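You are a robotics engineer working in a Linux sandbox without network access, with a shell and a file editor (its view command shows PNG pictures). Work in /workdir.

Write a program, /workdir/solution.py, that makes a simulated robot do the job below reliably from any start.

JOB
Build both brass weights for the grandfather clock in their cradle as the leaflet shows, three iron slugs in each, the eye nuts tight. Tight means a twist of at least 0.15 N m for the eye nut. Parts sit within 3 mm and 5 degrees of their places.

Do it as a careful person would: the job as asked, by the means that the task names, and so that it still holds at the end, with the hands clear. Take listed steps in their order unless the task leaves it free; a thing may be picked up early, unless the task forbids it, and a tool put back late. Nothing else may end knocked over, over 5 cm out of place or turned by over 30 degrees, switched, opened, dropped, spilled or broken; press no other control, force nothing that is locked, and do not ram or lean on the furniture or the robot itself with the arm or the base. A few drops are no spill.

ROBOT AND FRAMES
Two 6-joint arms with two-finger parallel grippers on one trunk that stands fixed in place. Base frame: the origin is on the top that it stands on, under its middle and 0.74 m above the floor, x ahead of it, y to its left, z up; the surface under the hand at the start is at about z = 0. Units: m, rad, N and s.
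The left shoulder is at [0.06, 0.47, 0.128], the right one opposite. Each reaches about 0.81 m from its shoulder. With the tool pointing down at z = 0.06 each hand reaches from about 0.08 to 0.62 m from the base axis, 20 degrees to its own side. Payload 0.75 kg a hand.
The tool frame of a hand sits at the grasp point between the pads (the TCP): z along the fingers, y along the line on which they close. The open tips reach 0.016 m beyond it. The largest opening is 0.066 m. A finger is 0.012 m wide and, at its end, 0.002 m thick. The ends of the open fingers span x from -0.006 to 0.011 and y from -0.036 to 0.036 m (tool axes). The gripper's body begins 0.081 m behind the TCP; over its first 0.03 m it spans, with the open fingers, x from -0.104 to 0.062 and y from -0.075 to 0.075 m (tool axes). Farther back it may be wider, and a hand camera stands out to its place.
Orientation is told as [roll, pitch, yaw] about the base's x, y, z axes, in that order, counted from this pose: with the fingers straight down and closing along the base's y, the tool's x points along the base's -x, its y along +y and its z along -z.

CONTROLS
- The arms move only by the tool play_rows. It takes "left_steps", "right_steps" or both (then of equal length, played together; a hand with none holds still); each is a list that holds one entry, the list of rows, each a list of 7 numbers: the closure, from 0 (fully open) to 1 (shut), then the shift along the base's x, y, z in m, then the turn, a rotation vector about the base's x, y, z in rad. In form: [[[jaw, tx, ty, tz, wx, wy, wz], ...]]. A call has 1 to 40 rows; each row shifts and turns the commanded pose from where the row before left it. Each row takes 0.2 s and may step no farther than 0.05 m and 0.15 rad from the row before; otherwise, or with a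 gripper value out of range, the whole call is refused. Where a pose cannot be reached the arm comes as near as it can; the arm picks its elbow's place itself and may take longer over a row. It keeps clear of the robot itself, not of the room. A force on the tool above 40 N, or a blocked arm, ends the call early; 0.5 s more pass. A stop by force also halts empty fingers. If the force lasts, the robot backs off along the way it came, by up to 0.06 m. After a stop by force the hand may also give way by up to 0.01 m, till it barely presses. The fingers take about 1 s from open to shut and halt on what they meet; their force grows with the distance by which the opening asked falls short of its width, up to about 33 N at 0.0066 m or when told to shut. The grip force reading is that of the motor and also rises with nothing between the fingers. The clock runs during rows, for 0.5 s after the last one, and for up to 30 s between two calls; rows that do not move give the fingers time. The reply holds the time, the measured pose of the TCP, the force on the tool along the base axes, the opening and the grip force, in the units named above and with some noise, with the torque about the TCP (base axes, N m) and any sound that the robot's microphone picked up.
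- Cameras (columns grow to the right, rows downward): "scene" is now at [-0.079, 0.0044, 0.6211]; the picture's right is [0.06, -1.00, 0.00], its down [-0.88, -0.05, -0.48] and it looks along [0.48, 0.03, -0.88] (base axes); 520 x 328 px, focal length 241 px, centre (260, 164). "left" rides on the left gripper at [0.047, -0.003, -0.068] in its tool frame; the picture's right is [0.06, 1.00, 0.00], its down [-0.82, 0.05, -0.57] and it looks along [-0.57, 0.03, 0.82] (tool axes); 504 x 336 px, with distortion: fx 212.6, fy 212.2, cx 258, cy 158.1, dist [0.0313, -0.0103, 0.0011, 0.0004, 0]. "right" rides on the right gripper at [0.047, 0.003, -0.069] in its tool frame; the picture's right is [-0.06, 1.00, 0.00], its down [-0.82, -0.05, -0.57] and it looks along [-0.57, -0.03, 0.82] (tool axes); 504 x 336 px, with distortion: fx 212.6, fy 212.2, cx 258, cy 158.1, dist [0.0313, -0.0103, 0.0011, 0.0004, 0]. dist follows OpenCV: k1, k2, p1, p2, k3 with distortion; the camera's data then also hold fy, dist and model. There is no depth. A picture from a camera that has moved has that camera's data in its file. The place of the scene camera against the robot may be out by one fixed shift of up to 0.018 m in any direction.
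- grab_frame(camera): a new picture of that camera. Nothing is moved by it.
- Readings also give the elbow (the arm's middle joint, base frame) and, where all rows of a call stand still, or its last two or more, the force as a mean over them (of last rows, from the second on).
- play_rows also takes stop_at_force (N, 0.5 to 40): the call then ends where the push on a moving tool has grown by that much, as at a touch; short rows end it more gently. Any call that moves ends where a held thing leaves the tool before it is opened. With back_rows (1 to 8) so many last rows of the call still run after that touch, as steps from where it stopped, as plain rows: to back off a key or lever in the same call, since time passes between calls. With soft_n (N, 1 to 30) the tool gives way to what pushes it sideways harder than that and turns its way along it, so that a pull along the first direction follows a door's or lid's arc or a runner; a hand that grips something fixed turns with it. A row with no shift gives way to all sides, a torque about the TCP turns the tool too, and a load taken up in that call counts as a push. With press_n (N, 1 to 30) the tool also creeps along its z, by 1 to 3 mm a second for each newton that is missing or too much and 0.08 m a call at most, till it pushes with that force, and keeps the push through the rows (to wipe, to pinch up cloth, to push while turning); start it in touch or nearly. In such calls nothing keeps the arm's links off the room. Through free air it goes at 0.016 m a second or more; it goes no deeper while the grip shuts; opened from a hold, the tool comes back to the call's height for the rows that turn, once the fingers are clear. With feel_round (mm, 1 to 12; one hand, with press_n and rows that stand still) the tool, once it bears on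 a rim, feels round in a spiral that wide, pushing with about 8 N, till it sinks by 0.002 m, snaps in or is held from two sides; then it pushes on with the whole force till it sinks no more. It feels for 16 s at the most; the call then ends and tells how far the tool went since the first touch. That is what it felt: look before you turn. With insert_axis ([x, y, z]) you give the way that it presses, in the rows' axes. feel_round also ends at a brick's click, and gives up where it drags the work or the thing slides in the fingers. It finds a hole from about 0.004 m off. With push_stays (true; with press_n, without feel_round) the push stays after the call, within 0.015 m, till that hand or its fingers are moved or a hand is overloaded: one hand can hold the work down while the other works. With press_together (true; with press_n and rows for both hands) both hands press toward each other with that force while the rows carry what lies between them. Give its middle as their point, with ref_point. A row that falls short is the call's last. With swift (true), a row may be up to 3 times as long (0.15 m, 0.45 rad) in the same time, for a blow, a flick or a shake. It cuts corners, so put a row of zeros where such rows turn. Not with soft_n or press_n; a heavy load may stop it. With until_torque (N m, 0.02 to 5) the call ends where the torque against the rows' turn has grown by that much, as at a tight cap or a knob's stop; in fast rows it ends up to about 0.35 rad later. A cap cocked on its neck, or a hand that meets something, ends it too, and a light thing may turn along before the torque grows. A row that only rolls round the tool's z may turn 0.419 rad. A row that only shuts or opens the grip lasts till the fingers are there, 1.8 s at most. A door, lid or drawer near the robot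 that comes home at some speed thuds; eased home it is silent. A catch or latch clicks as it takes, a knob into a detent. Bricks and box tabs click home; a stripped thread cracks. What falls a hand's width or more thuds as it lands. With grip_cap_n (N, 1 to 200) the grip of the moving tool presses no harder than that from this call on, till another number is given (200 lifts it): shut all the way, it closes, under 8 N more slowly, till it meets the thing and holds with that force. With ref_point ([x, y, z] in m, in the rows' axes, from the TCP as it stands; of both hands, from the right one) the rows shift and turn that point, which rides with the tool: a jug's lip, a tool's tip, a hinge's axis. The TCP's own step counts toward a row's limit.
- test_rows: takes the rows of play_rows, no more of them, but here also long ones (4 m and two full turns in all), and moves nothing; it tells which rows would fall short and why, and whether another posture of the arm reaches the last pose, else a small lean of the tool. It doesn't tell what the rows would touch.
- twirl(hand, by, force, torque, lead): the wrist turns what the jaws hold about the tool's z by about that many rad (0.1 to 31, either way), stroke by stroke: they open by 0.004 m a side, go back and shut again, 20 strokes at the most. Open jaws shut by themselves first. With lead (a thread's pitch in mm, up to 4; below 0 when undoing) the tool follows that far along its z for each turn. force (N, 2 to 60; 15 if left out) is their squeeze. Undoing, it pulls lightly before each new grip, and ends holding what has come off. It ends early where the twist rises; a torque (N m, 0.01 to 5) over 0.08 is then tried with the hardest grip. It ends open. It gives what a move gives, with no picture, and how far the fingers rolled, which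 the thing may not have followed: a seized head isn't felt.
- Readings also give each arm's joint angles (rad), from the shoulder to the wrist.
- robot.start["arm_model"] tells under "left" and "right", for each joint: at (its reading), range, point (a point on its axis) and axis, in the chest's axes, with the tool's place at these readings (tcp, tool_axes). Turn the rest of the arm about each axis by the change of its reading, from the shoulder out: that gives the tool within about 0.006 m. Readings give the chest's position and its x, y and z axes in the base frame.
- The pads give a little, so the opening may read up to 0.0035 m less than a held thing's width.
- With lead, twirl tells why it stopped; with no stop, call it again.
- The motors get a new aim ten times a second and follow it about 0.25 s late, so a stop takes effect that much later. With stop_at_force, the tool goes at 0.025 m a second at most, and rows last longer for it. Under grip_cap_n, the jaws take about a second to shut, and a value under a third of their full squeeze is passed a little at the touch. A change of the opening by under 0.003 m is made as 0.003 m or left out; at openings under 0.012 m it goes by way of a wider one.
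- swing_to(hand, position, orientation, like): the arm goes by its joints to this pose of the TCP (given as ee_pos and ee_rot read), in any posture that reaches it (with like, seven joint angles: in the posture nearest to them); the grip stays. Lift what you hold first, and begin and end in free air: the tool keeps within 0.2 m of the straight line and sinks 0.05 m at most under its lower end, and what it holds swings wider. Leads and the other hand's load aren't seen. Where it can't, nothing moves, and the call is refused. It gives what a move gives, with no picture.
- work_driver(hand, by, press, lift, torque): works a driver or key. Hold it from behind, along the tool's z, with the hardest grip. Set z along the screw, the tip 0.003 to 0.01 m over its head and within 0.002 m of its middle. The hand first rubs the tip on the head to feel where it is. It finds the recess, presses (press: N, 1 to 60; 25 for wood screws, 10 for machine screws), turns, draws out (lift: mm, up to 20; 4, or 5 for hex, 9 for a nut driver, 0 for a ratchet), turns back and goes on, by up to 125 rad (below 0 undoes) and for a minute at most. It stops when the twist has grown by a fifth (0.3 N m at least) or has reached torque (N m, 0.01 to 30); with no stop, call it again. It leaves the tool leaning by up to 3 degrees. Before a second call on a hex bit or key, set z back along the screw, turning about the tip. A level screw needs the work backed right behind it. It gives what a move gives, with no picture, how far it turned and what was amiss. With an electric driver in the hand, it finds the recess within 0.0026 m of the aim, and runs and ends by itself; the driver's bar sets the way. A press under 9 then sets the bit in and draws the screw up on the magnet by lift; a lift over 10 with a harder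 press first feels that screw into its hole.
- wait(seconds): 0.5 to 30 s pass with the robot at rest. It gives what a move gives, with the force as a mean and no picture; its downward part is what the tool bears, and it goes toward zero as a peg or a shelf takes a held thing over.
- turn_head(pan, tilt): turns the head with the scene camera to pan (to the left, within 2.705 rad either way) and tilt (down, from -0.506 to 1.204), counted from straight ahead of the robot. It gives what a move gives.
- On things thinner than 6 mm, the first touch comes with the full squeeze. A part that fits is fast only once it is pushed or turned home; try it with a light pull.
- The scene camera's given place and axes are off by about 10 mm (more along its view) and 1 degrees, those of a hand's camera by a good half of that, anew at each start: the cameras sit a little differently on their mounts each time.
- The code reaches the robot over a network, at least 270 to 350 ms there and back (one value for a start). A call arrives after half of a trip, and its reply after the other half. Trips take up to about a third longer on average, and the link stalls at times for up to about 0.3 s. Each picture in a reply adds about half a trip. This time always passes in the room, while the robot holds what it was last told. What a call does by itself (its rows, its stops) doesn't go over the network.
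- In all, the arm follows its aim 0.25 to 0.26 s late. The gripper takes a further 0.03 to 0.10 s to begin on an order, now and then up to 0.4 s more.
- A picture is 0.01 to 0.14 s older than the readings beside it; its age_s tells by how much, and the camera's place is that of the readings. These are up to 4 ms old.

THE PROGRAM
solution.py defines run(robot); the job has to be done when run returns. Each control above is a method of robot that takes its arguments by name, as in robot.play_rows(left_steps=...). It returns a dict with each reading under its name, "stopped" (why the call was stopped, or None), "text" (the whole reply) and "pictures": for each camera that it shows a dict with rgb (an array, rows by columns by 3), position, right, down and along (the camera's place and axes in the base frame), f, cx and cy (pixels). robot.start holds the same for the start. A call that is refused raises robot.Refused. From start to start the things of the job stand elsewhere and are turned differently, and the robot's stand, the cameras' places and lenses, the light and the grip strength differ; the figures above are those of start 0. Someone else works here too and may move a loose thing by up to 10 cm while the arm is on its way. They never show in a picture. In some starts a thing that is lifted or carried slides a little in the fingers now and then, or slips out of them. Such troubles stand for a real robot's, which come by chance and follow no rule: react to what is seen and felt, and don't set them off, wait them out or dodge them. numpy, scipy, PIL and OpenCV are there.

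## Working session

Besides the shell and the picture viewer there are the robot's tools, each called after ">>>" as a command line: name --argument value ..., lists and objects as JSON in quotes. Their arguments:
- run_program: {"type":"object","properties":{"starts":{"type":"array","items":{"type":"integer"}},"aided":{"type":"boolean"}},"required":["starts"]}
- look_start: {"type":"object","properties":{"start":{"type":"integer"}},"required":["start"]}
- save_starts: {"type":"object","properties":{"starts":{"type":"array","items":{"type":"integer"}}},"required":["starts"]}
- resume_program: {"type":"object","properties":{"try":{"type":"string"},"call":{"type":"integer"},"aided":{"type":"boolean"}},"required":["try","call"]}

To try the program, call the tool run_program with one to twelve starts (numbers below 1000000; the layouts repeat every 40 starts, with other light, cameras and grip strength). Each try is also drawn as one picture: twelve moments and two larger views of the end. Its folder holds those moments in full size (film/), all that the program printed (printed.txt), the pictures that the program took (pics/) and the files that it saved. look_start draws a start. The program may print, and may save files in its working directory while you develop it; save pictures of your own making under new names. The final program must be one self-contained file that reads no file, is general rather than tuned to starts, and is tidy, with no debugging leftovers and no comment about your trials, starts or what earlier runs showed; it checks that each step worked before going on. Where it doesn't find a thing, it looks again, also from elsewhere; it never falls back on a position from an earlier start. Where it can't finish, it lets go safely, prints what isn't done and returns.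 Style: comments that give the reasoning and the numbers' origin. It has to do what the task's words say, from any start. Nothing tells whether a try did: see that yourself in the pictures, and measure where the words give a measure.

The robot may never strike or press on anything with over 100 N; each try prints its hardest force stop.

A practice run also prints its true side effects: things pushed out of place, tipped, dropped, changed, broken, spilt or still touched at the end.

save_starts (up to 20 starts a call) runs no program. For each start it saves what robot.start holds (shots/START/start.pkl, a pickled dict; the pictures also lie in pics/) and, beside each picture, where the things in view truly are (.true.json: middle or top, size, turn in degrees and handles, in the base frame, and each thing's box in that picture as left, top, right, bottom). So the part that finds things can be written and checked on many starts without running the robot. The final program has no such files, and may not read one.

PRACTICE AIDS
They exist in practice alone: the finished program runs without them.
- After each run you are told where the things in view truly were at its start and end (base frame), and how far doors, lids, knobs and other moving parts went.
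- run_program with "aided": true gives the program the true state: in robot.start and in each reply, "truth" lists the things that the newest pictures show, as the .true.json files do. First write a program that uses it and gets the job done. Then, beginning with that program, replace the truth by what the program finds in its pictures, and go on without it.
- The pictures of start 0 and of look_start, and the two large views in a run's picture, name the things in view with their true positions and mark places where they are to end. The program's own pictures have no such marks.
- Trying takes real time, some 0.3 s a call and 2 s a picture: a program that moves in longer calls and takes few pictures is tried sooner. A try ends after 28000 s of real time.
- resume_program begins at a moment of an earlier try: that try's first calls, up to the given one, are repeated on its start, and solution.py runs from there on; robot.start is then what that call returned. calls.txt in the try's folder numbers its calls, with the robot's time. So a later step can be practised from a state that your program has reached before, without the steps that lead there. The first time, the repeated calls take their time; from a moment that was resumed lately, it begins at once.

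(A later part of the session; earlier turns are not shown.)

```bash
cd /workdir && cat src/60_plan.py && cat src/10_kin.py
```

```text
# ------------------------------------------------------------------ planning
# The grips on each part, as (tilt of the fingers from its axis, height on the
# axis, how far beyond the TCP that lies).
# Slugs are taken at a slant so that the rod passes in front of the hand, the
# flat tops and nuts with the very fingertips.
GRIPS = {"spindle": [(tilt, 0.09, 0.004) for tilt in (40, 52, 64, -52)],
         "slug": [(32, 0.026, 0.002), (42, 0.026, 0.002), (51, 0.027, 0.003), (59, 0.031, 0.003),
                  (-48, 0.027, 0.003)],
         "shell": [(tilt, 0.115, 0.003) for tilt in (15, 32, 45, 58, -48)],
         "top": [(tilt, 0.0105, 0.011) for tilt in (0, 18, 32, 42)],
         "nut": [(tilt, 0.0075, 0.0105) for tilt in (60, 74, 86, -60, -74, -86)]}
SPINS = rad(np.arange(0, 360, 10))
# A pose scores up to 1 with ample room all round, and 0 where it just fails.
GOOD_ENOUGH = 0.15


def pre_opening(kind):
    return min(WIDTH[kind] + 0.024, FULL_OPENING)


def grip_poses(part):
    """Tool poses (grips x spins) that hold a part where it is."""
    tilt, height, beyond = np.array(GRIPS[part.kind]).T[..., None]
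    R = part.R @ attitude(SPINS, rad(tilt))
    return part.along(height[..., None]) - beyond[..., None] * R[..., 2], R


def carrying_poses(held, p, R):
    """Tool poses that bring a held part to the place p with the axes R."""
    tool = R @ held.R.T
    return p - tool @ held.p, tool


def own_gap(centres, radii):
    """Room between a hand and its own upper arm."""
    apart = norm(centres[..., :-10, None, :] - centres[..., None, -3:, :], axis=-1)
    return (apart - radii[:-10, None] - radii[-3:]).min((-1, -2))


def arm_gap(centres, radii, arm, q):
    """Room between spheres and an arm at these joint angles."""
    theirs, sizes = arm.spheres(q, arm.in_tool())
    square = (centres**2).sum(-1)[..., None] + (theirs**2).sum(-1) - 2 * centres @ theirs.T
    return (np.sqrt(np.maximum(square, 0)) - sizes).min(-1) - radii


def room_round(arm, q, in_tool, solids, others):
    """Room round an arm at joint angles q, with the other arm at any of 'others'."""
    centres, radii = arm.spheres(q, in_tool)
    gap = gaps(centres, radii, solids + [TABLE])
    for theirs in others:
        gap = np.minimum(gap, arm_gap(centres, radii, arm.other, theirs) - 0.025)
    return np.minimum(gap.min(-1), own_gap(centres, radii) + 0.02)


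def match_grips(pick, put, part, into_socket):
    """Scores for carrying a part with each grip and spin. A round part can be
    put down facing any way. A spindle fits its socket in four ways only, and as
    long as its boss has not been seen it should be possible to meet any."""
    if not into_socket:
        reach = put.max(1, keepdims=True)
    else:
        quarters = put.reshape(len(put), 4, -1).max(1)
        if part.yaw_known:
            reach = np.tile(np.minimum(quarters, np.roll(quarters, 1, 1)), 4)
        else:
            reach = np.maximum(quarters, 0).mean(1, keepdims=True)
    return np.minimum(pick, reach) * (1 + 0.1 * np.maximum(pick, reach))


class Scene:
    """What is known to be on the table, and what the arms can do among it."""

    def __init__(self, fixtures, loose, table):
        self.fixtures, self.loose, self.cradle = fixtures, loose, fixtures[0]
        self.steps = [0, 0]  # how far each weight has got
        self.stacks = [[], []]
        self.doubtful = []  # room kept free round a part that has gone missing
        # Cells well inside the table's edges; the things on it leave holes to fill.
        table = ndimage.minimum_filter(ndimage.maximum_filter(table, 25), 25 + 30)
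        self.ground = GRID[::8, ::8][table[::8, ::8]]

    def seat(self, index, height=0.0):
        return self.cradle.p + self.cradle.R[:, 1] * SOCKET_OFFSET * (2 * index - 1) + height * UP

    def set_steps(self, index, steps):
        self.steps[index] = steps
        self.stacks[index] = [Thing(f"stack {steps}", self.seat(index), self.cradle.R)] if steps else []

    def later(self, steps):
        """The scene after so many steps, with the loose parts gone."""
        scene = copy.copy(self)
        scene.loose, scene.steps, scene.stacks = [], [0, 0], [[], []]
        for index in (0, 1):
            scene.set_steps(index, steps)
        return scene

    def beneath(self, index):
        return self.stacks[index] or [self.cradle]

    def missing(self):
        """The kinds of part of which fewer are known than are still needed."""
        needed = Counter(kind for steps in self.steps for kind, _ in STEPS[steps:])
        return list(needed - Counter(part.kind for part in self.loose))

    def things(self):
        return self.fixtures + self.loose + self.stacks[0] + self.stacks[1]

    def obstacles(self, without=()):
        # The window sill runs along behind the leaflet.
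        sill = Solid(self.cradle.p + [0.65, 0, 0], (0.2, 2, 0.22))
        things = [thing for thing in self.things() if thing not in without]
        return solids_of(things) + MAST + ARM_BASES + [sill] + self.doubtful

    def columns(self, arm, part, p, R, beneath=()):
        """Judge tool poses that hold a part at rest on the table or on a stack.
        The hand comes straight down to such a pose and leaves straight up, both
        with the part and without. Gives a score, positive where this can be
        done, and the rise after which the arm is free to swing."""
        shape, p, R = p.shape[:-1], p.reshape(-1, 3), R.reshape(-1, 3, 3)
        score, rise = np.full(len(p), -1.0), np.zeros(len(p))
        can = (range_left(arm.joints(p, R)) > 0) & (np.abs(R[:, 2, 1]) < 0.3)
        if can.any():
            p, R = p[can], R[can]
            least = np.maximum(top_of([part, *beneath]) + 0.028 - p[:, 2],
                               max(top_of(beneath) + 0.024 - part.p[2], 0.04))
            rises = np.c_[least[:, None] * np.linspace(0, 1, 6), least[:, None] + [0.03, 0.06, 0.1]]
            q = arm.joints(p[:, None] + rises[..., None] * UP, R[:, None])
            others, own = self.obstacles([part, *beneath]), [TABLE] + solids_of([part, *beneath])
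            room = []
            for opening, heights in ((pre_opening(part.kind), slice(0, 5)), (FULL_OPENING, slice(5, 9))):
                centres, radii = arm.spheres(np.nan_to_num(q[:, heights]), hand_spheres(opening))
                close = gaps(centres, radii, own)
                fingers = close[..., :FINGER_SPHERES]  # they have to come near, but not touch
                fingers[:] = np.where(fingers < -0.0015, -1, fingers + 0.02)
                room.append(np.minimum(np.minimum(close, gaps(centres, radii, others)).min(-1),
                                       own_gap(centres, radii)))
            room = np.hstack(room)
            carried = part.spheres()
            lifted = gaps(carried[:, :3] + rises[..., None, None] * UP, carried[:, 3], others).min(-1)
            free = (room > 0.018) & (lifted > 0.012) & (np.arange(9) >= 5)
            first, rows = free.argmax(1), np.arange(len(p))
            quality = np.minimum((room - 0.005) / 0.013, range_left(q) / 0.2)
            worst = np.minimum.accumulate(quality, 1)[rows, first]
            # The arm moves most evenly with its elbow bent and its forearm little rolled.
            q = np.nan_to_num(q)
            even = 1 - 0.08 * np.abs(q[:, 0, 3]) - 0.4 * ramp(q[rows, first, 2], 1.2, 0.6)
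            score[can] = np.where(free.any(1), np.minimum(worst, 1) * even, -1)
            rise[can] = rises[rows, first]
        return score.reshape(shape), rise.reshape(shape)

    def grip_scores(self, arm, part, beneath=()):
        p, R = grip_poses(part)
        if part.kind == "nut" and not beneath and not part.upright:
            p[:, np.abs(np.sin(SPINS)) > 0.01] = np.nan  # the fingers close level, in the eye's plane
        return self.columns(arm, part, p, R, beneath)[0]

    def fitting_scores(self, arm, index):
        """Scores of the grips for putting the next part on a weight."""
        kind, height = STEPS[self.steps[index]]
        return self.grip_scores(arm, Thing(kind, self.seat(index, height), self.cradle.R), self.beneath(index))

    def free_spots(self, without=()):
        """Free places on the table before the robot."""
        spots = self.ground[(np.abs(self.ground[:, 0] - 0.28) < 0.26) & (np.abs(self.ground[:, 1]) < 0.4)]
        return spots[gaps(spots + 0.015 * UP, np.zeros(1), self.obstacles(without)) > 0.05]

    def dragging(self, arm, nut, end):
        """The best way to set the shut fingertips into a lying nut's eye and to
        draw it to a spot: the score, and the tool's pose in the eye."""
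        tilt = np.repeat(rad([0, 18, -18, 34, -34]), 18)
        R = attitude(np.tile(SPINS[::2], 5), tilt)
        # The lower corner of the 0.012 m wide tips goes to the eye's middle.
        eye = nut.along(RING_MIDDLE) * [1, 1, 0]
        p = eye - FINGERTIP * R[..., 2] - 0.006 * np.sin(tilt)[:, None] * R[..., 0]
        way = np.vstack([np.outer([0.07, 0.035], UP), np.outer(np.linspace(0, 1, 6), end - eye),
                         end - eye + np.outer([0.035, 0.07], UP)])
        q = arm.joints(p[:, None] + way, R[:, None])
        centres, radii = arm.spheres(np.nan_to_num(q), hand_spheres(0))
        room = gaps(centres, radii, self.obstacles([nut]))
        room[..., :FINGER_SPHERES] += 0.005
        room = np.minimum(room.min(-1), own_gap(centres, radii))
        score = np.minimum(np.minimum((room - 0.005) / 0.013, range_left(q) / 0.2).min(1), 1)
        score *= 1 - 0.5 * np.abs(tilt) - 0.08 * np.abs(np.nan_to_num(q[:, 2, 3]))
        return score.max(), p[score.argmax()], R[score.argmax()]

    def route(self, arm, goal):
        """Corners of a way in joint space, from a small random road map whose
        edges are only checked when a shortest way uses them."""
        start, in_tool, solids, others = arm.q, arm.in_tool(), self.obstacles(), [arm.other.q]
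        ends, axes = arm.pose(np.array([start, goal]))
        end_room = room_round(arm, np.array([start, goal]), in_tool, solids, others)

        def lean(R):
            return np.arccos(np.clip((R @ arm.held.R[:, 2])[..., 2], -1, 1))

        def passable(q):
            """The arm may begin and end in a tight place if it gains room from
            there. A part is kept near upright, so as not to swivel."""
            p, R = arm.pose(q)
            wanted = (end_room - 0.003 + 0.2 * norm(p[:, None] - ends, axis=-1)).min(-1)
            good = room_round(arm, q, in_tool, solids, others) > np.minimum(wanted, 0.03)
            if arm.held:
                good &= lean(R) < max(rad(45), lean(axes).max() + rad(10))
            return good

        def passable_edge(a, b):
            line = a + np.linspace(0, 1, int(joint_distance(a, b) / 0.03) + 3)[:, None] * (b - a)
            return passable(line[::6]).all() and passable(line).all()

        if passable_edge(start, goal):
            return [goal]
        random = np.random.default_rng(0)
        for count in (150, 400, 1000):
            # Poses above either end, the more turned and drawn in the farther from it.
            like = random.integers(2, size=count)
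            spread = random.uniform(0, 1, count)
            waist = np.array([start[0], goal[0]])
            about = turn(2, spread * (waist[1 - like] - waist[like] + random.normal(0, 0.3, count)))
            p = arm.shoulder + (about @ (ends[like] - arm.shoulder)[..., None])[..., 0]
            p += np.outer(np.sqrt(random.uniform(0, 1, count)) * np.maximum(0.32 - p[:, 2], 0.08), UP)
            p -= (np.sqrt(spread) * random.uniform(0, 0.45, count))[:, None] * (p - arm.shoulder) * [1, 1, 0]
            nodes = arm.joints(p, turn(2, spread * random.normal(0, 1, count)) @ about @ axes[like])
            nodes = np.vstack([PARK, nodes, nodes + spread[:, None] * (PARK - nodes)])
            nodes = nodes[range_left(nodes) > 0]
            nodes = np.vstack([start, goal, random.permutation(nodes[passable(nodes)])[:count // 3]])
            length = joint_distance(nodes[:, None], nodes)
            cost, checked = length + 0.15 + 0.1 * length**2, set()
            while len(checked) < count:
                total, before = dijkstra(cost, indices=0, return_predecessors=True)
                if not np.isfinite(total[1]):
                    break
                way = [1]
                while way[0] != 0:
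                    way.insert(0, before[way[0]])
                for edge in zip(way, way[1:]):
                    if edge not in checked:
                        checked.add(edge)
                        if not passable_edge(*nodes[list(edge)]):
                            cost[edge] = cost[edge[::-1]] = np.inf
                            break
                else:
                    return list(nodes[way[1:]])
        return None

    def viewpoints(self, arm, points, elevations, distances, subjects=(), others=()):
        """Joint angles from which a hand camera sees these points, with the
        azimuth of its sight and a score. The points come to lie just beyond the
        fingertips in the picture, 20 degrees from the tool's z. The other arm
        may go on to the joint angles 'others' meanwhile."""
        azimuth, elevation, distance = (g.ravel() for g in np.meshgrid(SPINS, rad(elevations), distances))
        sight = heading(azimuth) * np.cos(elevation)[:, None] - np.sin(elevation)[:, None] * UP
        eye = points.mean(0) - distance[:, None] * sight
        R = attitude(azimuth, rad(70) - elevation)
        q = arm.joints(eye - R @ arm.mount[0], R)
        can = range_left(q) > 0.02
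        q, eye, azimuth, distance = q[can], eye[can], azimuth[can], distance[can]
        room = room_round(arm, q, hand_spheres(FULL_OPENING), self.obstacles(), [arm.other.q, *others])
        rays = points[:, None] + np.linspace(0.25, 0.9, 12)[:, None] * (eye[:, None, None] - points[:, None])
        solids = [solid for solid in self.obstacles(subjects) if solid not in self.doubtful]
        clear = np.minimum(gaps(rays, np.zeros(1), solids), arm_gap(rays, 0, arm.other, arm.other.q))
        shown = ramp(clear.min(-1), 0.0, 0.01).mean(-1)
        score = shown * ramp(room, 0.02, 0.03) * np.sqrt(min(distances) / distance)
        good = (score > 0.2) & (shown > 0.6)
        return q[good], azimuth[good], score[good]
import copy
from collections import Counter

import cv2
import numpy as np
from scipy import ndimage
from scipy.sparse.csgraph import dijkstra
from scipy.spatial.transform import Rotation

rad = np.radians
norm = np.linalg.norm
UP = np.array([0.0, 0.0, 1.0])


class Trouble(Exception):
    """A step did not work; the caller looks again and retries or gives up."""


# ---------------------------------------------------------------- kinematics
# Link lengths follow from robot.start["arm_model"]. Joints: waist, shoulder,
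# elbow, forearm roll, wrist pitch, wrist roll.
UPPER_ARM = np.array([0.05955, 0.0, 0.3])
FOREARM = 0.3
HAND = 0.1998
# The ranges less a margin for the offsets of the readings. The elbow stays bent
# and the wrist pitch above 0.3 rad, as the arm cannot follow rows through a
# singular posture. Within this box every straight line in joint space is safe.
Q_LOW = np.array([-2.6, -1.7, 0.55, -2.8, 0.32, -2.85])
Q_HIGH = np.array([2.6, 1.15, 2.95, 2.8, 2.08, 2.85])
FINGERS_DOWN = np.diag([-1.0, 1.0, -1.0])


def turn(axis, angle):
    """Rotation matrices about the x, y or z axis (0, 1, 2)."""
    angle = np.asarray(angle, float)
    i, j = (axis + 1) % 3, (axis + 2) % 3
    m = np.zeros(angle.shape + (3, 3))
    m[..., axis, axis] = 1
    m[..., i, i] = m[..., j, j] = np.cos(angle)
    m[..., j, i] = np.sin(angle)
    m[..., i, j] = -m[..., j, i]
    return m


def from_rotvec(w):
    return Rotation.from_rotvec(w).as_matrix()


def to_rotvec(R):
    return Rotation.from_matrix(R).as_rotvec()


def heading(azimuth):
    azimuth = np.asarray(azimuth, float)
    return np.stack([np.cos(azimuth), np.sin(azimuth), 0 * azimuth], -1)


def bearing(v):
    return np.arctan2(v[..., 1], v[..., 0])


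def wrap(angle, period=2 * np.pi):
    return (angle + period / 2) % period - period / 2


def unit(v):
    return v / np.maximum(norm(v, axis=-1, keepdims=True), 1e-12)


def attitude(azimuth, tilt):
    """Tool axes with the fingers tilted from straight down toward an azimuth.
    They close level; with a positive tilt the camera is on the under side."""
    return turn(2, azimuth) @ turn(1, -np.asarray(tilt, float)) @ FINGERS_DOWN


def links(q):
    """Elbow, wrist, TCP and tool axes, seen from the shoulder, for joint angles
    of shape (..., 6)."""
    R = turn(2, q[..., 0]) @ turn(1, q[..., 1])
    elbow = R @ UPPER_ARM
    R = R @ turn(1, q[..., 2])
    wrist = elbow + FOREARM * R[..., 2]
    R = R @ turn(2, q[..., 3]) @ turn(1, q[..., 4]) @ turn(2, q[..., 5])
    return elbow, wrist, wrist + HAND * R[..., 2], R


def inverse(p, R):
    """Joint angles (elbow up, wrist pitch positive); NaN out of reach."""
    w = p - HAND * R[..., 2]
    d, upper = norm(w, axis=-1), norm(UPPER_ARM)
    lean = np.arctan2(norm(w[..., :2], axis=-1), w[..., 2])
    with np.errstate(invalid="ignore"):
        first = lean - np.arccos((upper**2 + d**2 - FOREARM**2) / (2 * upper * d))
        second = lean + np.arccos((FOREARM**2 + d**2 - upper**2) / (2 * FOREARM * d))
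    lift = first - np.arctan2(UPPER_ARM[0], UPPER_ARM[2])
    M = np.swapaxes(turn(2, bearing(w)) @ turn(1, second), -1, -2) @ R
    return np.stack([bearing(w), lift, second - lift,
                     np.arctan2(M[..., 1, 2], M[..., 0, 2]),
                     np.arccos(np.clip(M[..., 2, 2], -1, 1)),
                     np.arctan2(M[..., 2, 1], -M[..., 2, 0])], -1)


def range_left(q):
    """How far the joints stay inside their ranges; negative if they do not."""
    return np.nan_to_num(np.minimum(q - Q_LOW, Q_HIGH - q).min(-1), nan=-1)


def joint_distance(a, b):
    return norm((a - b) * [1, 1, 1, 0.5, 0.5, 0.3], axis=-1)


def rotation_angle(Ra, Rb):
    return np.arccos(np.clip(((Ra * Rb).sum((-1, -2)) - 1) / 2, -1, 1))
```

```bash
cd /workdir && cat src/20_shapes.py && cat dev/hooks.py && cat dev/mock.py
```

```text
# -------------------------------------------------------------------- shapes
# Sizes were measured in close pictures. A thing is made of convex pieces, each
# with its material and its corners; the origin is in the middle of its foot.
def lathe(*rims, corners=40):
    """Corners of a turned piece, from its rims (radius, height)."""
    ring = heading((np.arange(corners) + 0.5) * 2 * np.pi / corners)
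    return np.vstack([r * ring + z * UP for r, z in rims])


def block(width, length, low, high, y=0.0):
    return np.array([(i * width / 2, y + j * length / 2, z)
                     for i in (-1, 1) for j in (-1, 1) for z in (low, high)])


SOCKET_OFFSET = 0.06  # each socket from the cradle's middle, along its length
CRADLE_TOP = 0.024
RING_MIDDLE, RING_RADIUS, WIRE_RADIUS = 0.0275, 0.012, 0.0024
EYE = lathe(*[(RING_RADIUS + WIRE_RADIUS * np.cos(a), WIRE_RADIUS * np.sin(a))
              for a in rad([-75, -38, 0, 38, 75])], corners=28) @ turn(1, np.pi / 2) + RING_MIDDLE * UP
PIECES = {
    "spindle": [("brass", block(0.014, 0.014, 0, 0.014)),
                ("brass", lathe((0.028, 0.0145), (0.028, 0.019), (0.0262, 0.0225))),
                ("steel", lathe((0.0025, 0.023), (0.0025, 0.175), corners=16))],
    "slug": [("iron", lathe((0.023, 0), (0.024, 0.001), (0.024, 0.041), (0.023, 0.042)))],
    "shell": [("brass", lathe((0.0274, 0), (0.0274, 0.138)))],
    "top": [("brass", lathe((0.024, 0), (0.028, 0.0075), (0.028, 0.013), (0.012, 0.015)))],
    "nut": [("brass", lathe((0.0102, 0), (0.0078, 0.015))), ("brass", EYE)],
    "cradle": [("wood", block(0.083, 0.229, 0, CRADLE_TOP))]
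    + [("hole", block(0.015, 0.015, CRADLE_TOP, CRADLE_TOP, y)) for y in (-SOCKET_OFFSET, SOCKET_OFFSET)],
    "board": [("wood", block(0.072, 0.170, 0, 0.018))],
    "leaflet": [("paper", block(0.193, 0.42, 0, 0.265))],
}
WEIGHT = {"spindle": 1.2, "slug": 5.7, "shell": 1.2, "top": 1.5, "nut": 0.4}  # N
WIDTH = {"spindle": 0.005, "slug": 0.048, "shell": 0.055, "top": 0.056, "nut": 0.02}  # where it is gripped
# The leaflet's steps: what goes on, and how high its foot ends above the table.
STEPS = [("spindle", 0.010), ("slug", 0.033), ("slug", 0.075), ("slug", 0.117),
         ("shell", 0.029), ("top", 0.161), ("nut", 0.176)]
ROD_TIP = 0.185
FULL_OPENING = 0.066
FINGERTIP = 0.016  # beyond the TCP


def stack_pieces(steps):
    """What shows of a weight after so many steps. The boss is in its socket,
    the shell hides the slugs, and the eye may face any way."""
    eye = lathe((0.0145, 0.015), (0.0145, 0.048))
    pieces = [(material, (eye if corners is EYE else corners) + height * UP)
              for kind, height in STEPS[:steps] for material, corners in PIECES[kind]
              if kind != "slug" or steps < 5][1:]
    _, rod = pieces.pop(1)
    covered = max(corners[:, 2].max() for _, corners in pieces)
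    return pieces + [("steel", np.maximum(rod, [-1, -1, covered]))] * int(covered < ROD_TIP)


PIECES |= {f"stack {steps}": stack_pieces(steps) for steps in range(1, len(STEPS) + 1)}


class Solid:
    """A box, or a cylinder along its own z, given by its half sizes."""

    def __init__(self, centre, half, R=np.eye(3), cylinder=False):
        self.centre, self.half = np.array(centre, float), np.array(half, float)
        self.R, self.cylinder = R, cylinder

    def distance(self, points):
        local = np.abs((points - self.centre) @ self.R)
        if self.cylinder:
            local[..., 0] = np.hypot(local[..., 0], local[..., 1])
            local[..., 1] = 0
        over = local - self.half
        x, y, z = over[..., 0], over[..., 1], over[..., 2]
        outside = np.maximum(x, 0)**2 + np.maximum(y, 0)**2 + np.maximum(z, 0)**2
        return np.sqrt(outside) + np.minimum(np.maximum(np.maximum(x, y), z), 0)


def post(x, y, radius, height, R=np.eye(3)):
    return Solid(np.array([x, y, 0]) + R[:, 2] * height / 2, (radius, radius, height / 2), R, True)


TABLE = Solid((0, 0, -0.1), (2, 2, 0.1))
# The camera mast leans back from the origin to the head at (-0.08, 0, 0.62).
MAST = [post(0, 0, 0.055, 0.03), post(0, 0, 0.035, 0.72, turn(1, -0.128))]
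# The robot stops short of its own arm bases, so they are drawn generously.
ARM_BASES = [post(0.06, y, r, h) for y in (-0.47, 0.47) for r, h in ((0.085, 0.17), (0.12, 0.03))]


class Thing:
    """Something on the table, with the place and the axes of its foot."""

    def __init__(self, kind, p, R=np.eye(3)):
        self.kind, self.p, self.R = kind, np.array(p, float), R
        self.yaw_known = False  # of a spindle's square boss, which its disc hides

    @property
    def upright(self):
        return self.R[2, 2] > 0.97

    @property
    def height(self):
        return max(corners[:, 2].max() for _, corners in PIECES[self.kind])

    @property
    def middle(self):
        return self.along(self.height / 2)

    def along(self, height):
        return self.p + self.R[:, 2] * height

    def pieces(self):
        return [(material, self.p + corners @ self.R.T) for material, corners in PIECES[self.kind]]

    def solids(self):
        solids = []
        for material, corners in PIECES[self.kind]:
            low, high = corners.min(0), corners.max(0)
            if material != "hole":
                solids.append(Solid(self.p + self.R @ (low + high) / 2, (high - low) / 2, self.R,
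                                    cylinder=len(corners) > 8 and corners is not EYE))
        return solids

    def spheres(self):
        """Spheres (x, y, z, radius) that cover a part."""
        rows = []
        for solid in self.solids():
            n = int(solid.half[2] / 0.0125) + 1
            for z in solid.half[2] * ((2 * np.arange(n) + 1) / n - 1):
                rows.append([*(solid.centre + self.R[:, 2] * z),
                             np.hypot(solid.half[1], solid.half[2] / n)])
        return np.array(rows)

    def carried_by(self, p, R):
        """A copy, taken from the frame with origin p and axes R into the world."""
        thing = Thing(self.kind, p + R @ self.p, R @ self.R)
        thing.yaw_known = self.yaw_known
        return thing

    def seen_from(self, p, R):
        return self.carried_by(-p @ R, R.T)

    def copy(self):
        return self.carried_by(np.zeros(3), np.eye(3))


def solids_of(things):
    return [solid for thing in things for solid in thing.solids()]


def top_of(things):
    return max([corners[:, 2].max() for thing in things for _, corners in thing.pieces()], default=0.0)


def hand_spheres(opening):
    """Spheres in the tool frame: the wedge-shaped fingers first, then the rail,
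    the camera, the finger motor and the wrist."""
    rows = []
    for z in (0.013, 0.006, -0.003, -0.014, -0.028, -0.045, -0.065):
        r = min(0.003 + 0.18 * (0.016 - z), 0.0135)
        rows += [(0.001 + i * r, j * (opening / 2 + r), z, 1.15 * r)
                 for i in (-1, 1) for j in (-1, 1)]
    rows += [(0, y, -0.092, 0.026) for y in (-0.054, -0.02, 0.02, 0.054)]
    rows += [(0.052, 0, -0.076, 0.013), (0.04, 0, -0.10, 0.02)]
    rows += [(x, y, -0.119, 0.024) for x in (-0.068, -0.091) for y in (-0.012, 0.012)]
    rows += [(0, 0, z, 0.037) for z in (-0.125, -0.16, -0.195)]
    return np.array(rows)


FINGER_SPHERES = 28
HAND_SPHERES = len(hand_spheres(0))


def gaps(centres, radii, solids):
    """Distance of each sphere from the nearest solid, exact up to 0.06 m."""
    best = np.full(centres.shape[:-1], 1.0)
    x, y, z = np.moveaxis(centres, -1, 0).copy()
    for solid in solids:
        box = np.abs(solid.R) @ solid.half + 0.06 + radii.max()
        near = ((np.abs(x - solid.centre[0]) < box[0]) & (np.abs(y - solid.centre[1]) < box[1])
                & (z - solid.centre[2] < box[2]))
        if near.any():
            best[near] = np.minimum(best[near], solid.distance(centres[near]))
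    return best - radii


# ---- dev only
import pickle, time, traceback, sys
np.set_printoptions(precision=4, suppress=True, linewidth=220)
DIAG = open('diag.txt', 'w')
class Recorder:
    def __init__(s, robot):
        s.robot, s.start, s.Refused = robot, robot.start, robot.Refused
        s.last = robot.start; s.n = 0; s.pics = []; s.truth = robot.start.get('truth'); s.tag = ''; s.events = []; s.checks = {}; s.moves = []; s.extra = {}
    def __getattr__(s, name):
        def call(**kw):
            r = getattr(s.robot, name)(**kw); s.n += 1
            if r.get('truth') is not None: s.truth = r['truth']
            if name == 'grab_frame':
                P = dict(r['pictures'][kw['camera']]); P['png'] = cv2.imencode('.png', P.pop('rgb'))[1]
                s.pics.append(dict(side=kw['camera'], P=P, call=s.n, tag=s.tag, truth=r.get('truth')))
            else:
                s.last = r
                if r.get('stopped'): diag('STOP', r['stopped'][:150])
                t = r.get('text', '')
                for line in t.split('\n'):
                    if any(w in line for w in ('sound', 'thud', 'click', 'crack', 'short')): diag('TEXT', line[:160])
            return r
        return call
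    def save(s):
        st = {k: v for k, v in s.start.items() if k != 'pictures'}
        st['pictures'] = {c: {k: v for k, v in P.items() if k != 'rgb'} for c, P in s.start.get('pictures', {}).items()}
        pickle.dump(dict(start=st, pics=s.pics, events=s.events, checks=s.checks, moves=s.moves, **s.extra), open('log.pkl', 'wb'))
REC = None
def diag(*a): print(REC.n, int(REC.last.get('clock', 0)), *a, file=DIAG, flush=True)
def mm(v): return np.round(np.asarray(v) * 1000, 1).tolist()
_KIND = {'weight spindle': 'spindle', 'iron slug': 'slug', 'brass shell': 'shell', 'brass top': 'top', 'eye nut': 'nut'}
def versus(t, views):
    c = [x for v in views for x in REC.pics[v.number]['truth'] or [] if _KIND.get(x['name']) == t.kind]
    if not c: return ''
    x = min(c[::-1], key=lambda x: norm(np.array(x['centre']) - t.middle))
    return 'err %s tilt %.1f/%s yaw %.1f/%s' % (mm(t.middle - x['centre']), np.degrees(np.arccos(min(1, t.R[2, 2]))), x['tilt'], np.degrees(bearing(t.R[:, 0])), x['yaw'])
def pack(t): return t and (t.kind, t.p.copy(), t.R.copy(), t.yaw_known)
def unpack(x):
    if not x: return None
    t = Thing(*x[:3]); t.yaw_known = x[3]; return t
def packv(views): return [(v.number, v.screens) for v in views]
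def hook(owner, name):
    def deco(f):
        old = getattr(owner, name) if owner else globals()[name]
        def new(*a, **k): return f(old, *a, **k)
        setattr(owner, name, new) if owner else globals().__setitem__(name, new)
    return deco
@hook(Job, 'view')
def _(old, job, arm):
    v = old(job, arm); v.number = len(REC.pics) - 1; return v
@hook(None, 'support')
def _(old, views, t):
    r = old(views, t); fn = sys._getframe(3).f_code.co_name if sys._getframe(2).f_code.co_name == 'new' else sys._getframe(2).f_code.co_name
    if fn in ('measure', 'locate', 'in_place', 'inspect'):
        diag('  ', fn, t.kind, mm(t.p), 'sup %.0f %.2f' % r, 'pics', [v.number for v in views], versus(t, views)); REC.events.append((fn, packv(views), pack(t)))
    return r
@hook(Job, 'measure')
def _(old, job, arm, views, references=()):
    before = arm.held.copy(); REC.events.append(('before', packv(views), pack(before.carried_by(*arm.pose())), arm.pose(), [pack(t) for t in references]))
    r = old(job, arm, views, references)
    diag('   in hand moved', mm(arm.held.middle - before.middle), np.degrees(to_rotvec(arm.held.R @ before.R.T)).round(1), 'refs', [mm(a.along(a.height) - b.along(b.height)) for a, b in zip(r, references)]); return r
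@hook(None, 'boss_yaw')
def _(old, views, t):
    REC.events.append(('boss', packv(views), pack(t))); y = old(views, t); u = t.copy(); u.R = u.R @ turn(2, y); diag('   boss', versus(u, views)); return y
@hook(Arm, 'lower')
def _(old, arm, p, R, tight=()):
    n = REC.n; arm.trace = []; t0 = arm.trailing(); left = old(arm, p, R, tight); e = arm.pose()[0] - p
    diag('   lower', arm.side, 'left', mm(left), 'err', mm(e), 'calls', REC.n - n, ' '.join('%.1f:%.1f,%.1f/%.0f' % (*(1000 * (x - p))[[2, 0, 1]], 1000 * (t - t0)) for x, t in arm.trace)); arm.trace = None; return left
@hook(Arm, 'glide')
def _(old, arm, *a, **k):
    old(arm, *a, **k)
    if getattr(arm, 'trace', None) is not None: arm.trace.append((arm.pose()[0], arm.trailing()))
@hook(Arm, 'play')
def _(old, arm, rows, **k):
    r = old(arm, rows, **k); REC.moves.append((REC.n, arm.side, arm.command.copy(), arm.goal.copy(), arm.q, arm.held and arm.held.kind, arm.jaw, float(arm.reading('opening')), np.r_[arm.reading('ft_force'), arm.reading('wrist_torque')])); return r
@hook(Arm, 'roll')
def _(old, arm, angle, **k):
    r = old(arm, angle, **k); diag('   roll %.2f q6 %.2f twist %.2f open %.4f' % (angle, arm.q[5], arm.twist(), arm.reading('opening')), mm(arm.pose()[0] - arm.pose(arm.goal)[0])); return r
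def _tell(name):
    @hook(Job, name)
    def _(old, job, *a):
        diag(name.upper(), *[getattr(x, 'side', None) or (x.kind + str(mm(x.p)) if isinstance(x, Thing) else x if isinstance(x, int) else '') for x in a])
        try: return old(job, *a)
        except Trouble as e: diag('TROUBLE', e); raise
for _n in ('pick', 'put_on', 'relay', 'drag', 'search', 'set_aside', 'tighten', 'recover', 'find_boss'): _tell(_n)
@hook(Job, 'release')
def _(old, job, arm):
    h = arm.held; diag('   release', h.kind, 'finger tilt %.0f' % np.degrees(np.arccos(-h.R[2, 2])), 'open', float(arm.reading('opening')), 'q', arm.q.round(2)); return old(job, arm)
def checkpoint(job):
    s = job.scene
    REC.checks[REC.n] = dict(fix=[pack(t) for t in s.fixtures], loose=[pack(t) for t in s.loose], steps=list(s.steps), ground=s.ground, slack={i: pack(t) for i, t in job.slack_nuts.items()},
        arms=[dict(held=pack(a.held), table=a.lens.table, free=np.packbits(a.lens.free), **{k: copy.deepcopy(getattr(a, k)) for k in ('errors', 'jaw', 'mount', 'way_out', 'command', 'goal', 'trim', 'sliding', 'reply') if k != 'reply'},
                   reply={k: v for k, v in a.reply.items() if k not in ('pictures', 'text', 'truth', 'arm_model')}) for a in job.arms])
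    diag('CHECKPOINT', s.steps)
for _n in ('advance', 'tighten'):
    @hook(Job, _n)
    def _(old, job, *a): checkpoint(job); return old(job, *a)
def restore(robot, C):
    job = Job.__new__(Job); job.robot = robot; job.arms = []
    for side, d in zip(('left', 'right'), C['arms']):
        a = Arm.__new__(Arm); a.robot, a.side, a.shoulder = robot, side, np.array([0.06, 0.47 if side == 'left' else -0.47, 0.128])
        for k in ('errors', 'jaw', 'mount', 'way_out', 'command', 'goal', 'trim', 'sliding', 'reply'): setattr(a, k, d[k])
        a.held = unpack(d['held']); a.lens = Lens.__new__(Lens); a.lens.table = d['table']; a.lens.free = np.unpackbits(d['free'])[:336 * 504].reshape(336, 504) > 0; job.arms.append(a)
    job.arms[0].other, job.arms[1].other = job.arms[::-1]
    job.scene = Scene([unpack(t) for t in C['fix']], [unpack(t) for t in C['loose']], np.ones(GRID.shape[:2], bool)); job.scene.ground = C['ground']
    for i in (0, 1): job.scene.set_steps(i, C['steps'][i])
    job.slack_nuts = {i: unpack(t) for i, t in C['slack'].items()}; job.last_seen = np.zeros(3); job.setbacks = 0; job.random = np.random.default_rng(0)
    return job
@hook(Job, 'survey')
def _(old, job):
    old(job); s = job.scene; T = [x for e in REC.pics for x in e['truth'] or []]
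    diag('SURVEY', len(s.loose), 'missing', s.missing(), 'cradle', mm(s.cradle.p), 'cpu %.0f' % time.process_time())
    if T: diag('   errs', [(t.kind, mm(min((t.middle - x['centre'] for x in T if _KIND.get(x['name']) == t.kind), key=norm, default=0))) for t in s.loose])
RESUME = None
_run = run
def run(robot):
    global REC
    REC = robot = Recorder(robot)
    try:
        if not RESUME: return _run(robot)
        job = restore(robot, pickle.load(open('/workdir/runs/%s/log.pkl' % RESUME[0], 'rb'))['checks'][RESUME[1]])
        try: job.build()
        except Trouble as e: print('Giving up', e)
        job.finish(); job.report()
    except Exception: print(traceback.format_exc()[-1500:])
    finally: robot.save(); print('clock', robot.last.get('clock'), 'calls', robot.n, 'cpu %.0f' % time.process_time())
# kinematic mock with painted pictures, for logic tests only
exec(open('dev/load.py').read())
sys.path.insert(0,'.'); from tools_truth import things as tt
import os,traceback
def layout(s):
    T=[true_thing(t) for t in tt(s)]
    for d in glob.glob('runs/0[2-9][6-9]_start*')+glob.glob('runs/0[3-9]*_start*'):
        if int(d.split('start')[1])%40==s and os.path.exists(d+'/log.pkl') and sum(t.kind in WEIGHT for t in T)<14:
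            U=[true_thing(t) for t in truths(pickle.load(open(d+'/log.pkl','rb'))['pics'][:24])]
            if len(U)>len(T): T=U
    b=[t for t in T if t.kind=='board']
    if not b: return None
    c=b[0].p-[.11,.28,0]; c=np.r_[np.round((c[0]-.03)/.05)*.05+.03,np.round((c[1]-.03)/.05)*.05+.03,0]
    lf=[t for t in T if t.kind=='leaflet'] or [Thing('leaflet',c+[.29,0,0])]
    return [Thing('cradle',c),b[0],lf[0]],[t for t in T if t.kind in WEIGHT]
COL={'brass':(200,160,50),'iron':(60,62,64),'steel':(200,200,205),'wood':(125,90,66),'hole':(25,18,12),'paper':(230,230,230)}
class Mock:
    class Refused(Exception): pass
    def __init__(s,n):
        s.fix,s.parts=layout(n); s.sh={'left':np.array([.06,.47,.128]),'right':np.array([.06,-.47,.128])}
        s.pose={'left':(np.array([.31,.17,.25]),attitude(0.,0.)),'right':(np.array([.33,-.11,.22]),attitude(0.,0.))}
        s.op={'left':.066,'right':.066}; s.held={'left':None,'right':None}; s.clock=0; s.n=0; s.tq=0.12; s.turns={}; s.worst=(1,None)
        ax=np.array([[0,1,0],[-.82,0,-.57],[-.57,0,.82]]).T; u,_,v=np.linalg.svd(ax); s.mount=(np.array([.047,0,-.0685]),u@v)
        s.start=s.reply(); s.start['pictures']={k:s.pic(k) for k in s.pose}
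    def reply(s,stop=None):
        r={'stopped':stop,'clock':s.clock}
        for k,(p,R) in s.pose.items():
            r[k+'_ee_pos']=p.copy(); r[k+'_ee_rot']=Rotation.from_matrix(R@FINGERS_DOWN).as_euler('xyz'); r[k+'_opening']=s.op[k]; r[k+'_joint angles']=np.zeros(7); r[k+'_wrist_torque']=[0,0,s.tq]
        return r
    def swing_to(s,**k): return s.reply()
    def pic(s,k):
        p,R=s.pose[k]; eye=p+R@s.mount[0]; A=R@s.mount[1]; m=np.zeros((336*2,504*2,3),np.uint8)
        u,v=np.meshgrid((np.arange(0,1008,4)+1.5-.5)/2,(np.arange(0,672,4)+1.5-.5)/2); d=np.dstack([(u-258)/212.6,(v-158)/212.6,u*0+1])@A.T
        g=eye-d*(eye[2]/np.minimum(d[...,2:],-1e-6)); c=s.fix[0].p
        tab=(g[...,0]>-.2)&(g[...,0]<c[0]+.45)&(np.abs(g[...,1])<.7)
        m[:]=np.kron(np.where(tab[...,None],np.uint8([101,125,101]),np.uint8([190,180,170])),np.ones((4,4,1),np.uint8))
        P=[(mat,C) for t in s.fix+s.parts for mat,C in t.pieces()]
        def key(x):
            mat,C=x; c=C.mean(0); return -(round(norm((c-eye)[:2])/.03)*1.0)+{'wood':-100,'hole':-99,'steel':0.0,'iron':.1}.get(mat,.2 if c[2]>.04 else -.05)+c[2]*.1
        for mat,C in sorted(P,key=key):
            L=(C-eye)@A
            if L[:,2].max()<.02: continue
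            uv=L[:,:2]/np.maximum(L[:,2:],.005)*212.6+[258,158]
            cv2.fillConvexPoly(m,np.int32(np.clip(cv2.convexHull(np.float32(uv))*2+.5,-2e4,2e4)*16),COL[mat],cv2.LINE_8,4)
        m=cv2.GaussianBlur(cv2.resize(m,(504,336),interpolation=cv2.INTER_AREA),(0,0),.6); m[250:,:130]=20; m[250:,380:]=20
        return dict(rgb=m,position=eye,right=A[:,0],down=A[:,1],along=A[:,2],f=212.6,fy=212.6,cx=258,cy=158)
    def grab_frame(s,camera): s.clock+=.6; s.n+=1; return {'pictures':{camera:s.pic(camera)}}
    def play_rows(s,**kw):
        k='left' if 'left_steps' in kw else 'right'; rows=kw[k+'_steps'][0]; s.clock+=.9+.2*len(rows); s.n+=1
        assert 1<=len(rows)<=40
        for r in rows:
            r=np.array(r); assert np.isfinite(r).all() and norm(r[1:4])<=.05 and 0<=r[0]<=1,r
            p,R=s.pose[k]; assert norm(r[4:])<=.15 or (norm(r[4:])<.419 and abs(unit(r[4:])@R[:,2])>.999),r
            want=(1-r[0])*.066; h=s.held[k]
            if h and want>s.op[k]: s.held[k]=h=None; s.tq=.12
            if not h and want<s.op[k]:
                s.op[k]=want
                for t in s.parts:
                    tip=p+.005*R[:,2]; a=np.clip((tip-t.p)@t.R[:,2],0,t.height); ring=t.kind=='nut' and t.p[2]>.1 and a>.03; w=.004 if ring else WIDTH[t.kind]
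                    if t.kind=='nut' and want>0 and want<.002 and norm(t.along(RING_MIDDLE)[:2]-p[:2])<.06: s.dragged=t
                    elif norm(t.along(a)-tip)<.012 and want<w and (t.p[2]<.05 or t.kind=='nut'): s.held[k]=h=(t,t.seen_from(p,R),ring); s.op[k]=w; break
            if not h: s.op[k]=want
            p2,R2=p+r[1:4],from_rotvec(r[4:])@R; s.pose[k]=p2,R2
            if getattr(s,'dragged',None) and want<.002 and p[2]<.02 and norm(r[1:3])>.003:
                t=resting('nut',(p2+.016*R2[:,2])*[1,1,0],rad(103),.033,bearing(r[1:4])+.15); s.dragged.p,s.dragged.R=t.p,t.R
            if h and not h[2]: t=h[1].carried_by(p2,R2); h[0].p,h[0].R=t.p,t.R
            if h and h[2]:
                a=r[4:]@R[:,2]; s.turns[h[0]]=n=s.turns.get(h[0],0)+a; s.tq=.12+max(0,n-37.7)*.42; h[0].p[2]=.182-min(n,37.7)/6283
                if s.tq>.32 and 'until_torque' in kw: return s.reply('torque')
            H=hand_spheres(s.op[k]); g=gaps(p2+H[:,:3]@R2.T,H[:,3],solids_of([t for t in s.fix+s.parts if norm(t.middle-p2)>.1 and norm(t.middle-p2)<.4])+[TABLE])[FINGER_SPHERES:].min()
            if g<s.worst[0]: s.worst=(round(g,4),s.n)
        return s.reply()
if __name__=='__main__':
    UNCARRIED=0; FRICTION=FRICTION*0
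    for k in WEIGHT: WEIGHT[k]=0
    if os.environ.get('FAST'):
        def survey(self):
            for a in self.arms:
                a.swing([PARK]); a.lens=Lens([self.robot.pic(a.side)]); a.lens.free[:]=True; a.lens.free[245:,:135]=False; a.lens.free[245:,375:]=False
            c=self.robot.fix[0].p; g=GRID
            self.scene=Scene([t.copy() for t in self.robot.fix],[t.copy() for t in self.robot.parts],(g[...,0]>-.2)&(g[...,0]<c[0]+.45)&(np.abs(g[...,1])<.7))
        Job.survey=survey
    for name in ('relay','drag','search','set_aside'):
        def wrapf(f,name=name):
            def g(self,*a):
                r=f(self,*a); print(' ',name,getattr(a[0],'kind','') if a else '',r,end=';'); return r
            return g
        setattr(Job,name,wrapf(getattr(Job,name)))
    for n in map(int,sys.argv[1:]):
        if layout(n) is None or len(layout(n)[1])<14: print(n,'incomplete'); continue
        t0=time.time(); m=Mock(n); print('layout',n,end=' ')
        try: run(m)
        except Exception: traceback.print_exc()
        off=max(min(norm((t.p-m.fix[0].p-[0,y,0])[:2]) for y in(-.06,.06)) for t in m.parts)
        print('  clock',int(m.clock),'calls',m.n,'cpu',int(time.time()-t0),'off %.4f'%off,'worst',m.worst,flush=True)
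```

```bash
cd /workdir && cat dev/tail.sh; dev/tail.sh 029_start81 482 560 | cut -c1-330; grep -n "top" runs/029_start87/diag.txt | cut -c1-260 | head -30
```

```text
#!/bin/bash
# tail.sh run from to
awk -v a=$2 -v b=${3:-99999} '$1>=a && $1<=b' runs/$1/diag.txt | grep -v "in hand moved\|RECOVER" | sed 's/calls [0-9]* .* \([^ ]* [^ ]* [^ ]* [^ ]* [^ ]* [^ ]*\)$/... \1/; s/(the readings.*//; s/  */ /g' | cut -c1-${W:-170}
482 922 in_place shell [330.7, -10.1, 28.4] sup 65 0.92 pics [94, 95] err [-1.0, 0.6, -0.6] tilt 0.8/0 yaw 159.9/-65.0
482 922 CHECKPOINT [5, 5]
482 922 PICK right top[215.2, -160.5, 0.0] 
485 932 locate top [215.6, -161.5, 0.0] sup 44 0.82 pics [96] err [-1.4, -1.5, -0.5] tilt 0.0/0 yaw -13.8/166.0
487 939 locate top [214.6, -159.6, 0.0] sup 52 0.73 pics [97] err [-2.4, 0.4, -0.5] tilt 0.0/0 yaw -13.8/166.0
493 947 lower right left -1.3 err [-1.5, -1.3, -1.3] calls 4 13.1:-0.8,0.1/2 5.7:0.1,-0.4/2 2.6:-0.6,-0.1/2 -1.3:-1.5,-1.3/0
495 951 PUT_ON right 0
518 986 lower right left 4.9 err [-0.5, -1.2, 5.3] ... 5.1:-0.5,0.0/4 5.0:-0.4,0.1/6 5.0:-0.5,-0.1/9 4.9:-0.2,-0.1/11 4.8:-0.1,-0.1/13 4.9:0.3,0.2/16
518 986 TROUBLE the top stuck 5 mm above its place
519 987 CHECKPOINT [5, 5]
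519 987 PUT_ON right 0
541 1026 lower right left 5.1 err [-0.3, -0.2, 4.8] ... 5.2:-0.5,0.2/6 5.4:-0.6,-0.0/9 5.3:-0.6,-0.2/11 5.2:-0.5,-0.1/14 5.1:-0.4,-0.0/16 5.1:-0.2,0.1/18
541 1026 TROUBLE the top stuck 5 mm above its place
542 1027 CHECKPOINT [5, 5]
542 1027 PUT_ON right 0
2:54 119    errs [('shell', [-2.8, -4.4, 0.0]), ('shell', [-1.3, -5.2, -0.0]), ('spindle', [2.5, -5.1, 0.5]), ('spindle', [0.4, -5.3, 0.5]), ('top', [-0.5, -3.6, -0.5]), ('top', [-0.6, -1.3, -0.5]), ('nut', [-0.8, 0.2, 0.6]), ('nut', [-2.7, -3.2, 0.6]), ('slug
83:386 740 STOP stopped in row 5 (right hand): the force on the tool passed its limit at 40 N (the readings are from after the stop); the commanded pose is now the me
84:387 741 TROUBLE the right arm was stopped: stopped in row 5 (right hand): the force on the tool passed its limit at 40 N (the readings are from after the stop); the commanded pose is now the measured one
88:389 744 STOP stopped in row 5 (right hand): the force on the tool passed its limit at 40 N (the readings are from after the stop); the commanded pose is now the me
89:390 745 TROUBLE the right arm was stopped: stopped in row 5 (right hand): the force on the tool passed its limit at 40 N (the readings are from after the stop); the commanded pose is now the measured one
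118:504 944 PICK right top[119.4, -231.3, 0.0] 
119:507 954    locate top [119.6, -230.3, 0.0] sup 61 0.90 pics [96] err [-0.4, -0.3, -0.5] tilt 0.0/0 yaw -19.6/51.0
120:509 958    locate top [119.8, -231.0, 0.0] sup 95 0.92 pics [97] err [-0.2, -1.0, -0.5] tilt 0.0/0 yaw -19.6/51.0
125:537 1002 TROUBLE the top stuck 3 mm above its place
131:559 1040    release top finger tilt 1 open 0.0558 q [0.72 0.22 1.44 0.   1.46 0.38]
132:563 1043    in_place top [380.0, -183.5, 162.8] sup 94 0.83 pics [102, 103] err [0.0, -3.4, 1.3] tilt 0.4/0 yaw 19.5/91.0
134:563 1043 PICK right top[304.5, -268.6, 0.0] 
135:566 1053    locate top [304.5, -268.6, 0.0] sup 59 0.84 pics [104] err [-0.5, -3.6, -0.5] tilt 0.0/0 yaw 16.4/101.0
136:568 1056    locate top [303.4, -268.1, 0.0] sup 76 0.84 pics [105] err [-1.6, -3.1, -0.5] tilt 0.0/0 yaw 16.4/101.0
141:596 1101    release top finger tilt 17 open 0.0561 q [0.9  0.33 1.31 0.   1.21 0.03]
142:600 1104    in_place top [381.0, -62.7, 162.1] sup 87 0.86 pics [108, 109] err [1.2, -3.5, 0.6] tilt 2.0/0 yaw 59.6/145.0
146:614 1138 STOP stopped in row 2 (right hand): the force on the tool passed its limit at 40 N (the readings are from after the stop); the commanded pose is now the me
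147:615 1139 TROUBLE the right arm was stopped: stopped in row 2 (right hand): the force on the tool passed its limit at 40 N (the readings are from after the stop); the commanded pose is now the measured one
152:629 1159 STOP stopped in row 2 (right hand): the force on the tool passed its limit at 43 N (the readings are from after the stop); the commanded pose is now the me
153:630 1160 TROUBLE the right arm was stopped: stopped in row 2 (right hand): the force on the tool passed its limit at 43 N (the readings are from after the stop); the commanded pose is now the measured one
198:777 1433 STOP stopped in row 6 (right hand): the torque grew by the amount asked; the commanded pose is now the measured one
205:791 1463 STOP stopped in row 2 (right hand): the force on the tool passed its limit at 45 N (the readings are from after the stop); the commanded pose is now the me
206:792 1464 TROUBLE the right arm was stopped: stopped in row 2 (right hand): the force on the tool passed its limit at 45 N (the readings are from after the stop); the commanded pose is now the measured one
207:792 1464 TROUBLE the right arm was stopped: stopped in row 2 (right hand): the force on the tool passed its limit at 45 N (the readings are from after the stop); the commanded pose is now the measured one
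213:803 1491 STOP stopped in row 2 (right hand): the force on the tool passed its limit at 46 N (the readings are from after the stop); the commanded pose is now the me
214:804 1493 TROUBLE the right arm was stopped: stopped in row 2 (right hand): the force on the tool passed its limit at 46 N (the readings are from after the stop); the commanded pose is now the measured one
215:804 1493 TROUBLE the right arm was stopped: stopped in row 2 (right hand): the force on the tool passed its limit at 46 N (the readings are from after the stop); the commanded pose is now the measured one
221:815 1519 STOP stopped in row 2 (right hand): the force on the tool passed its limit at 45 N (the readings are from after the stop); the commanded pose is now the me
222:816 1520 TROUBLE the right arm was stopped: stopped in row 2 (right hand): the force on the tool passed its limit at 45 N (the readings are from after the stop); the commanded pose is now the measured one
223:816 1520 TROUBLE the right arm was stopped: stopped in row 2 (right hand): the force on the tool passed its limit at 45 N (the readings are from after the stop); the commanded pose is now the measured one
```

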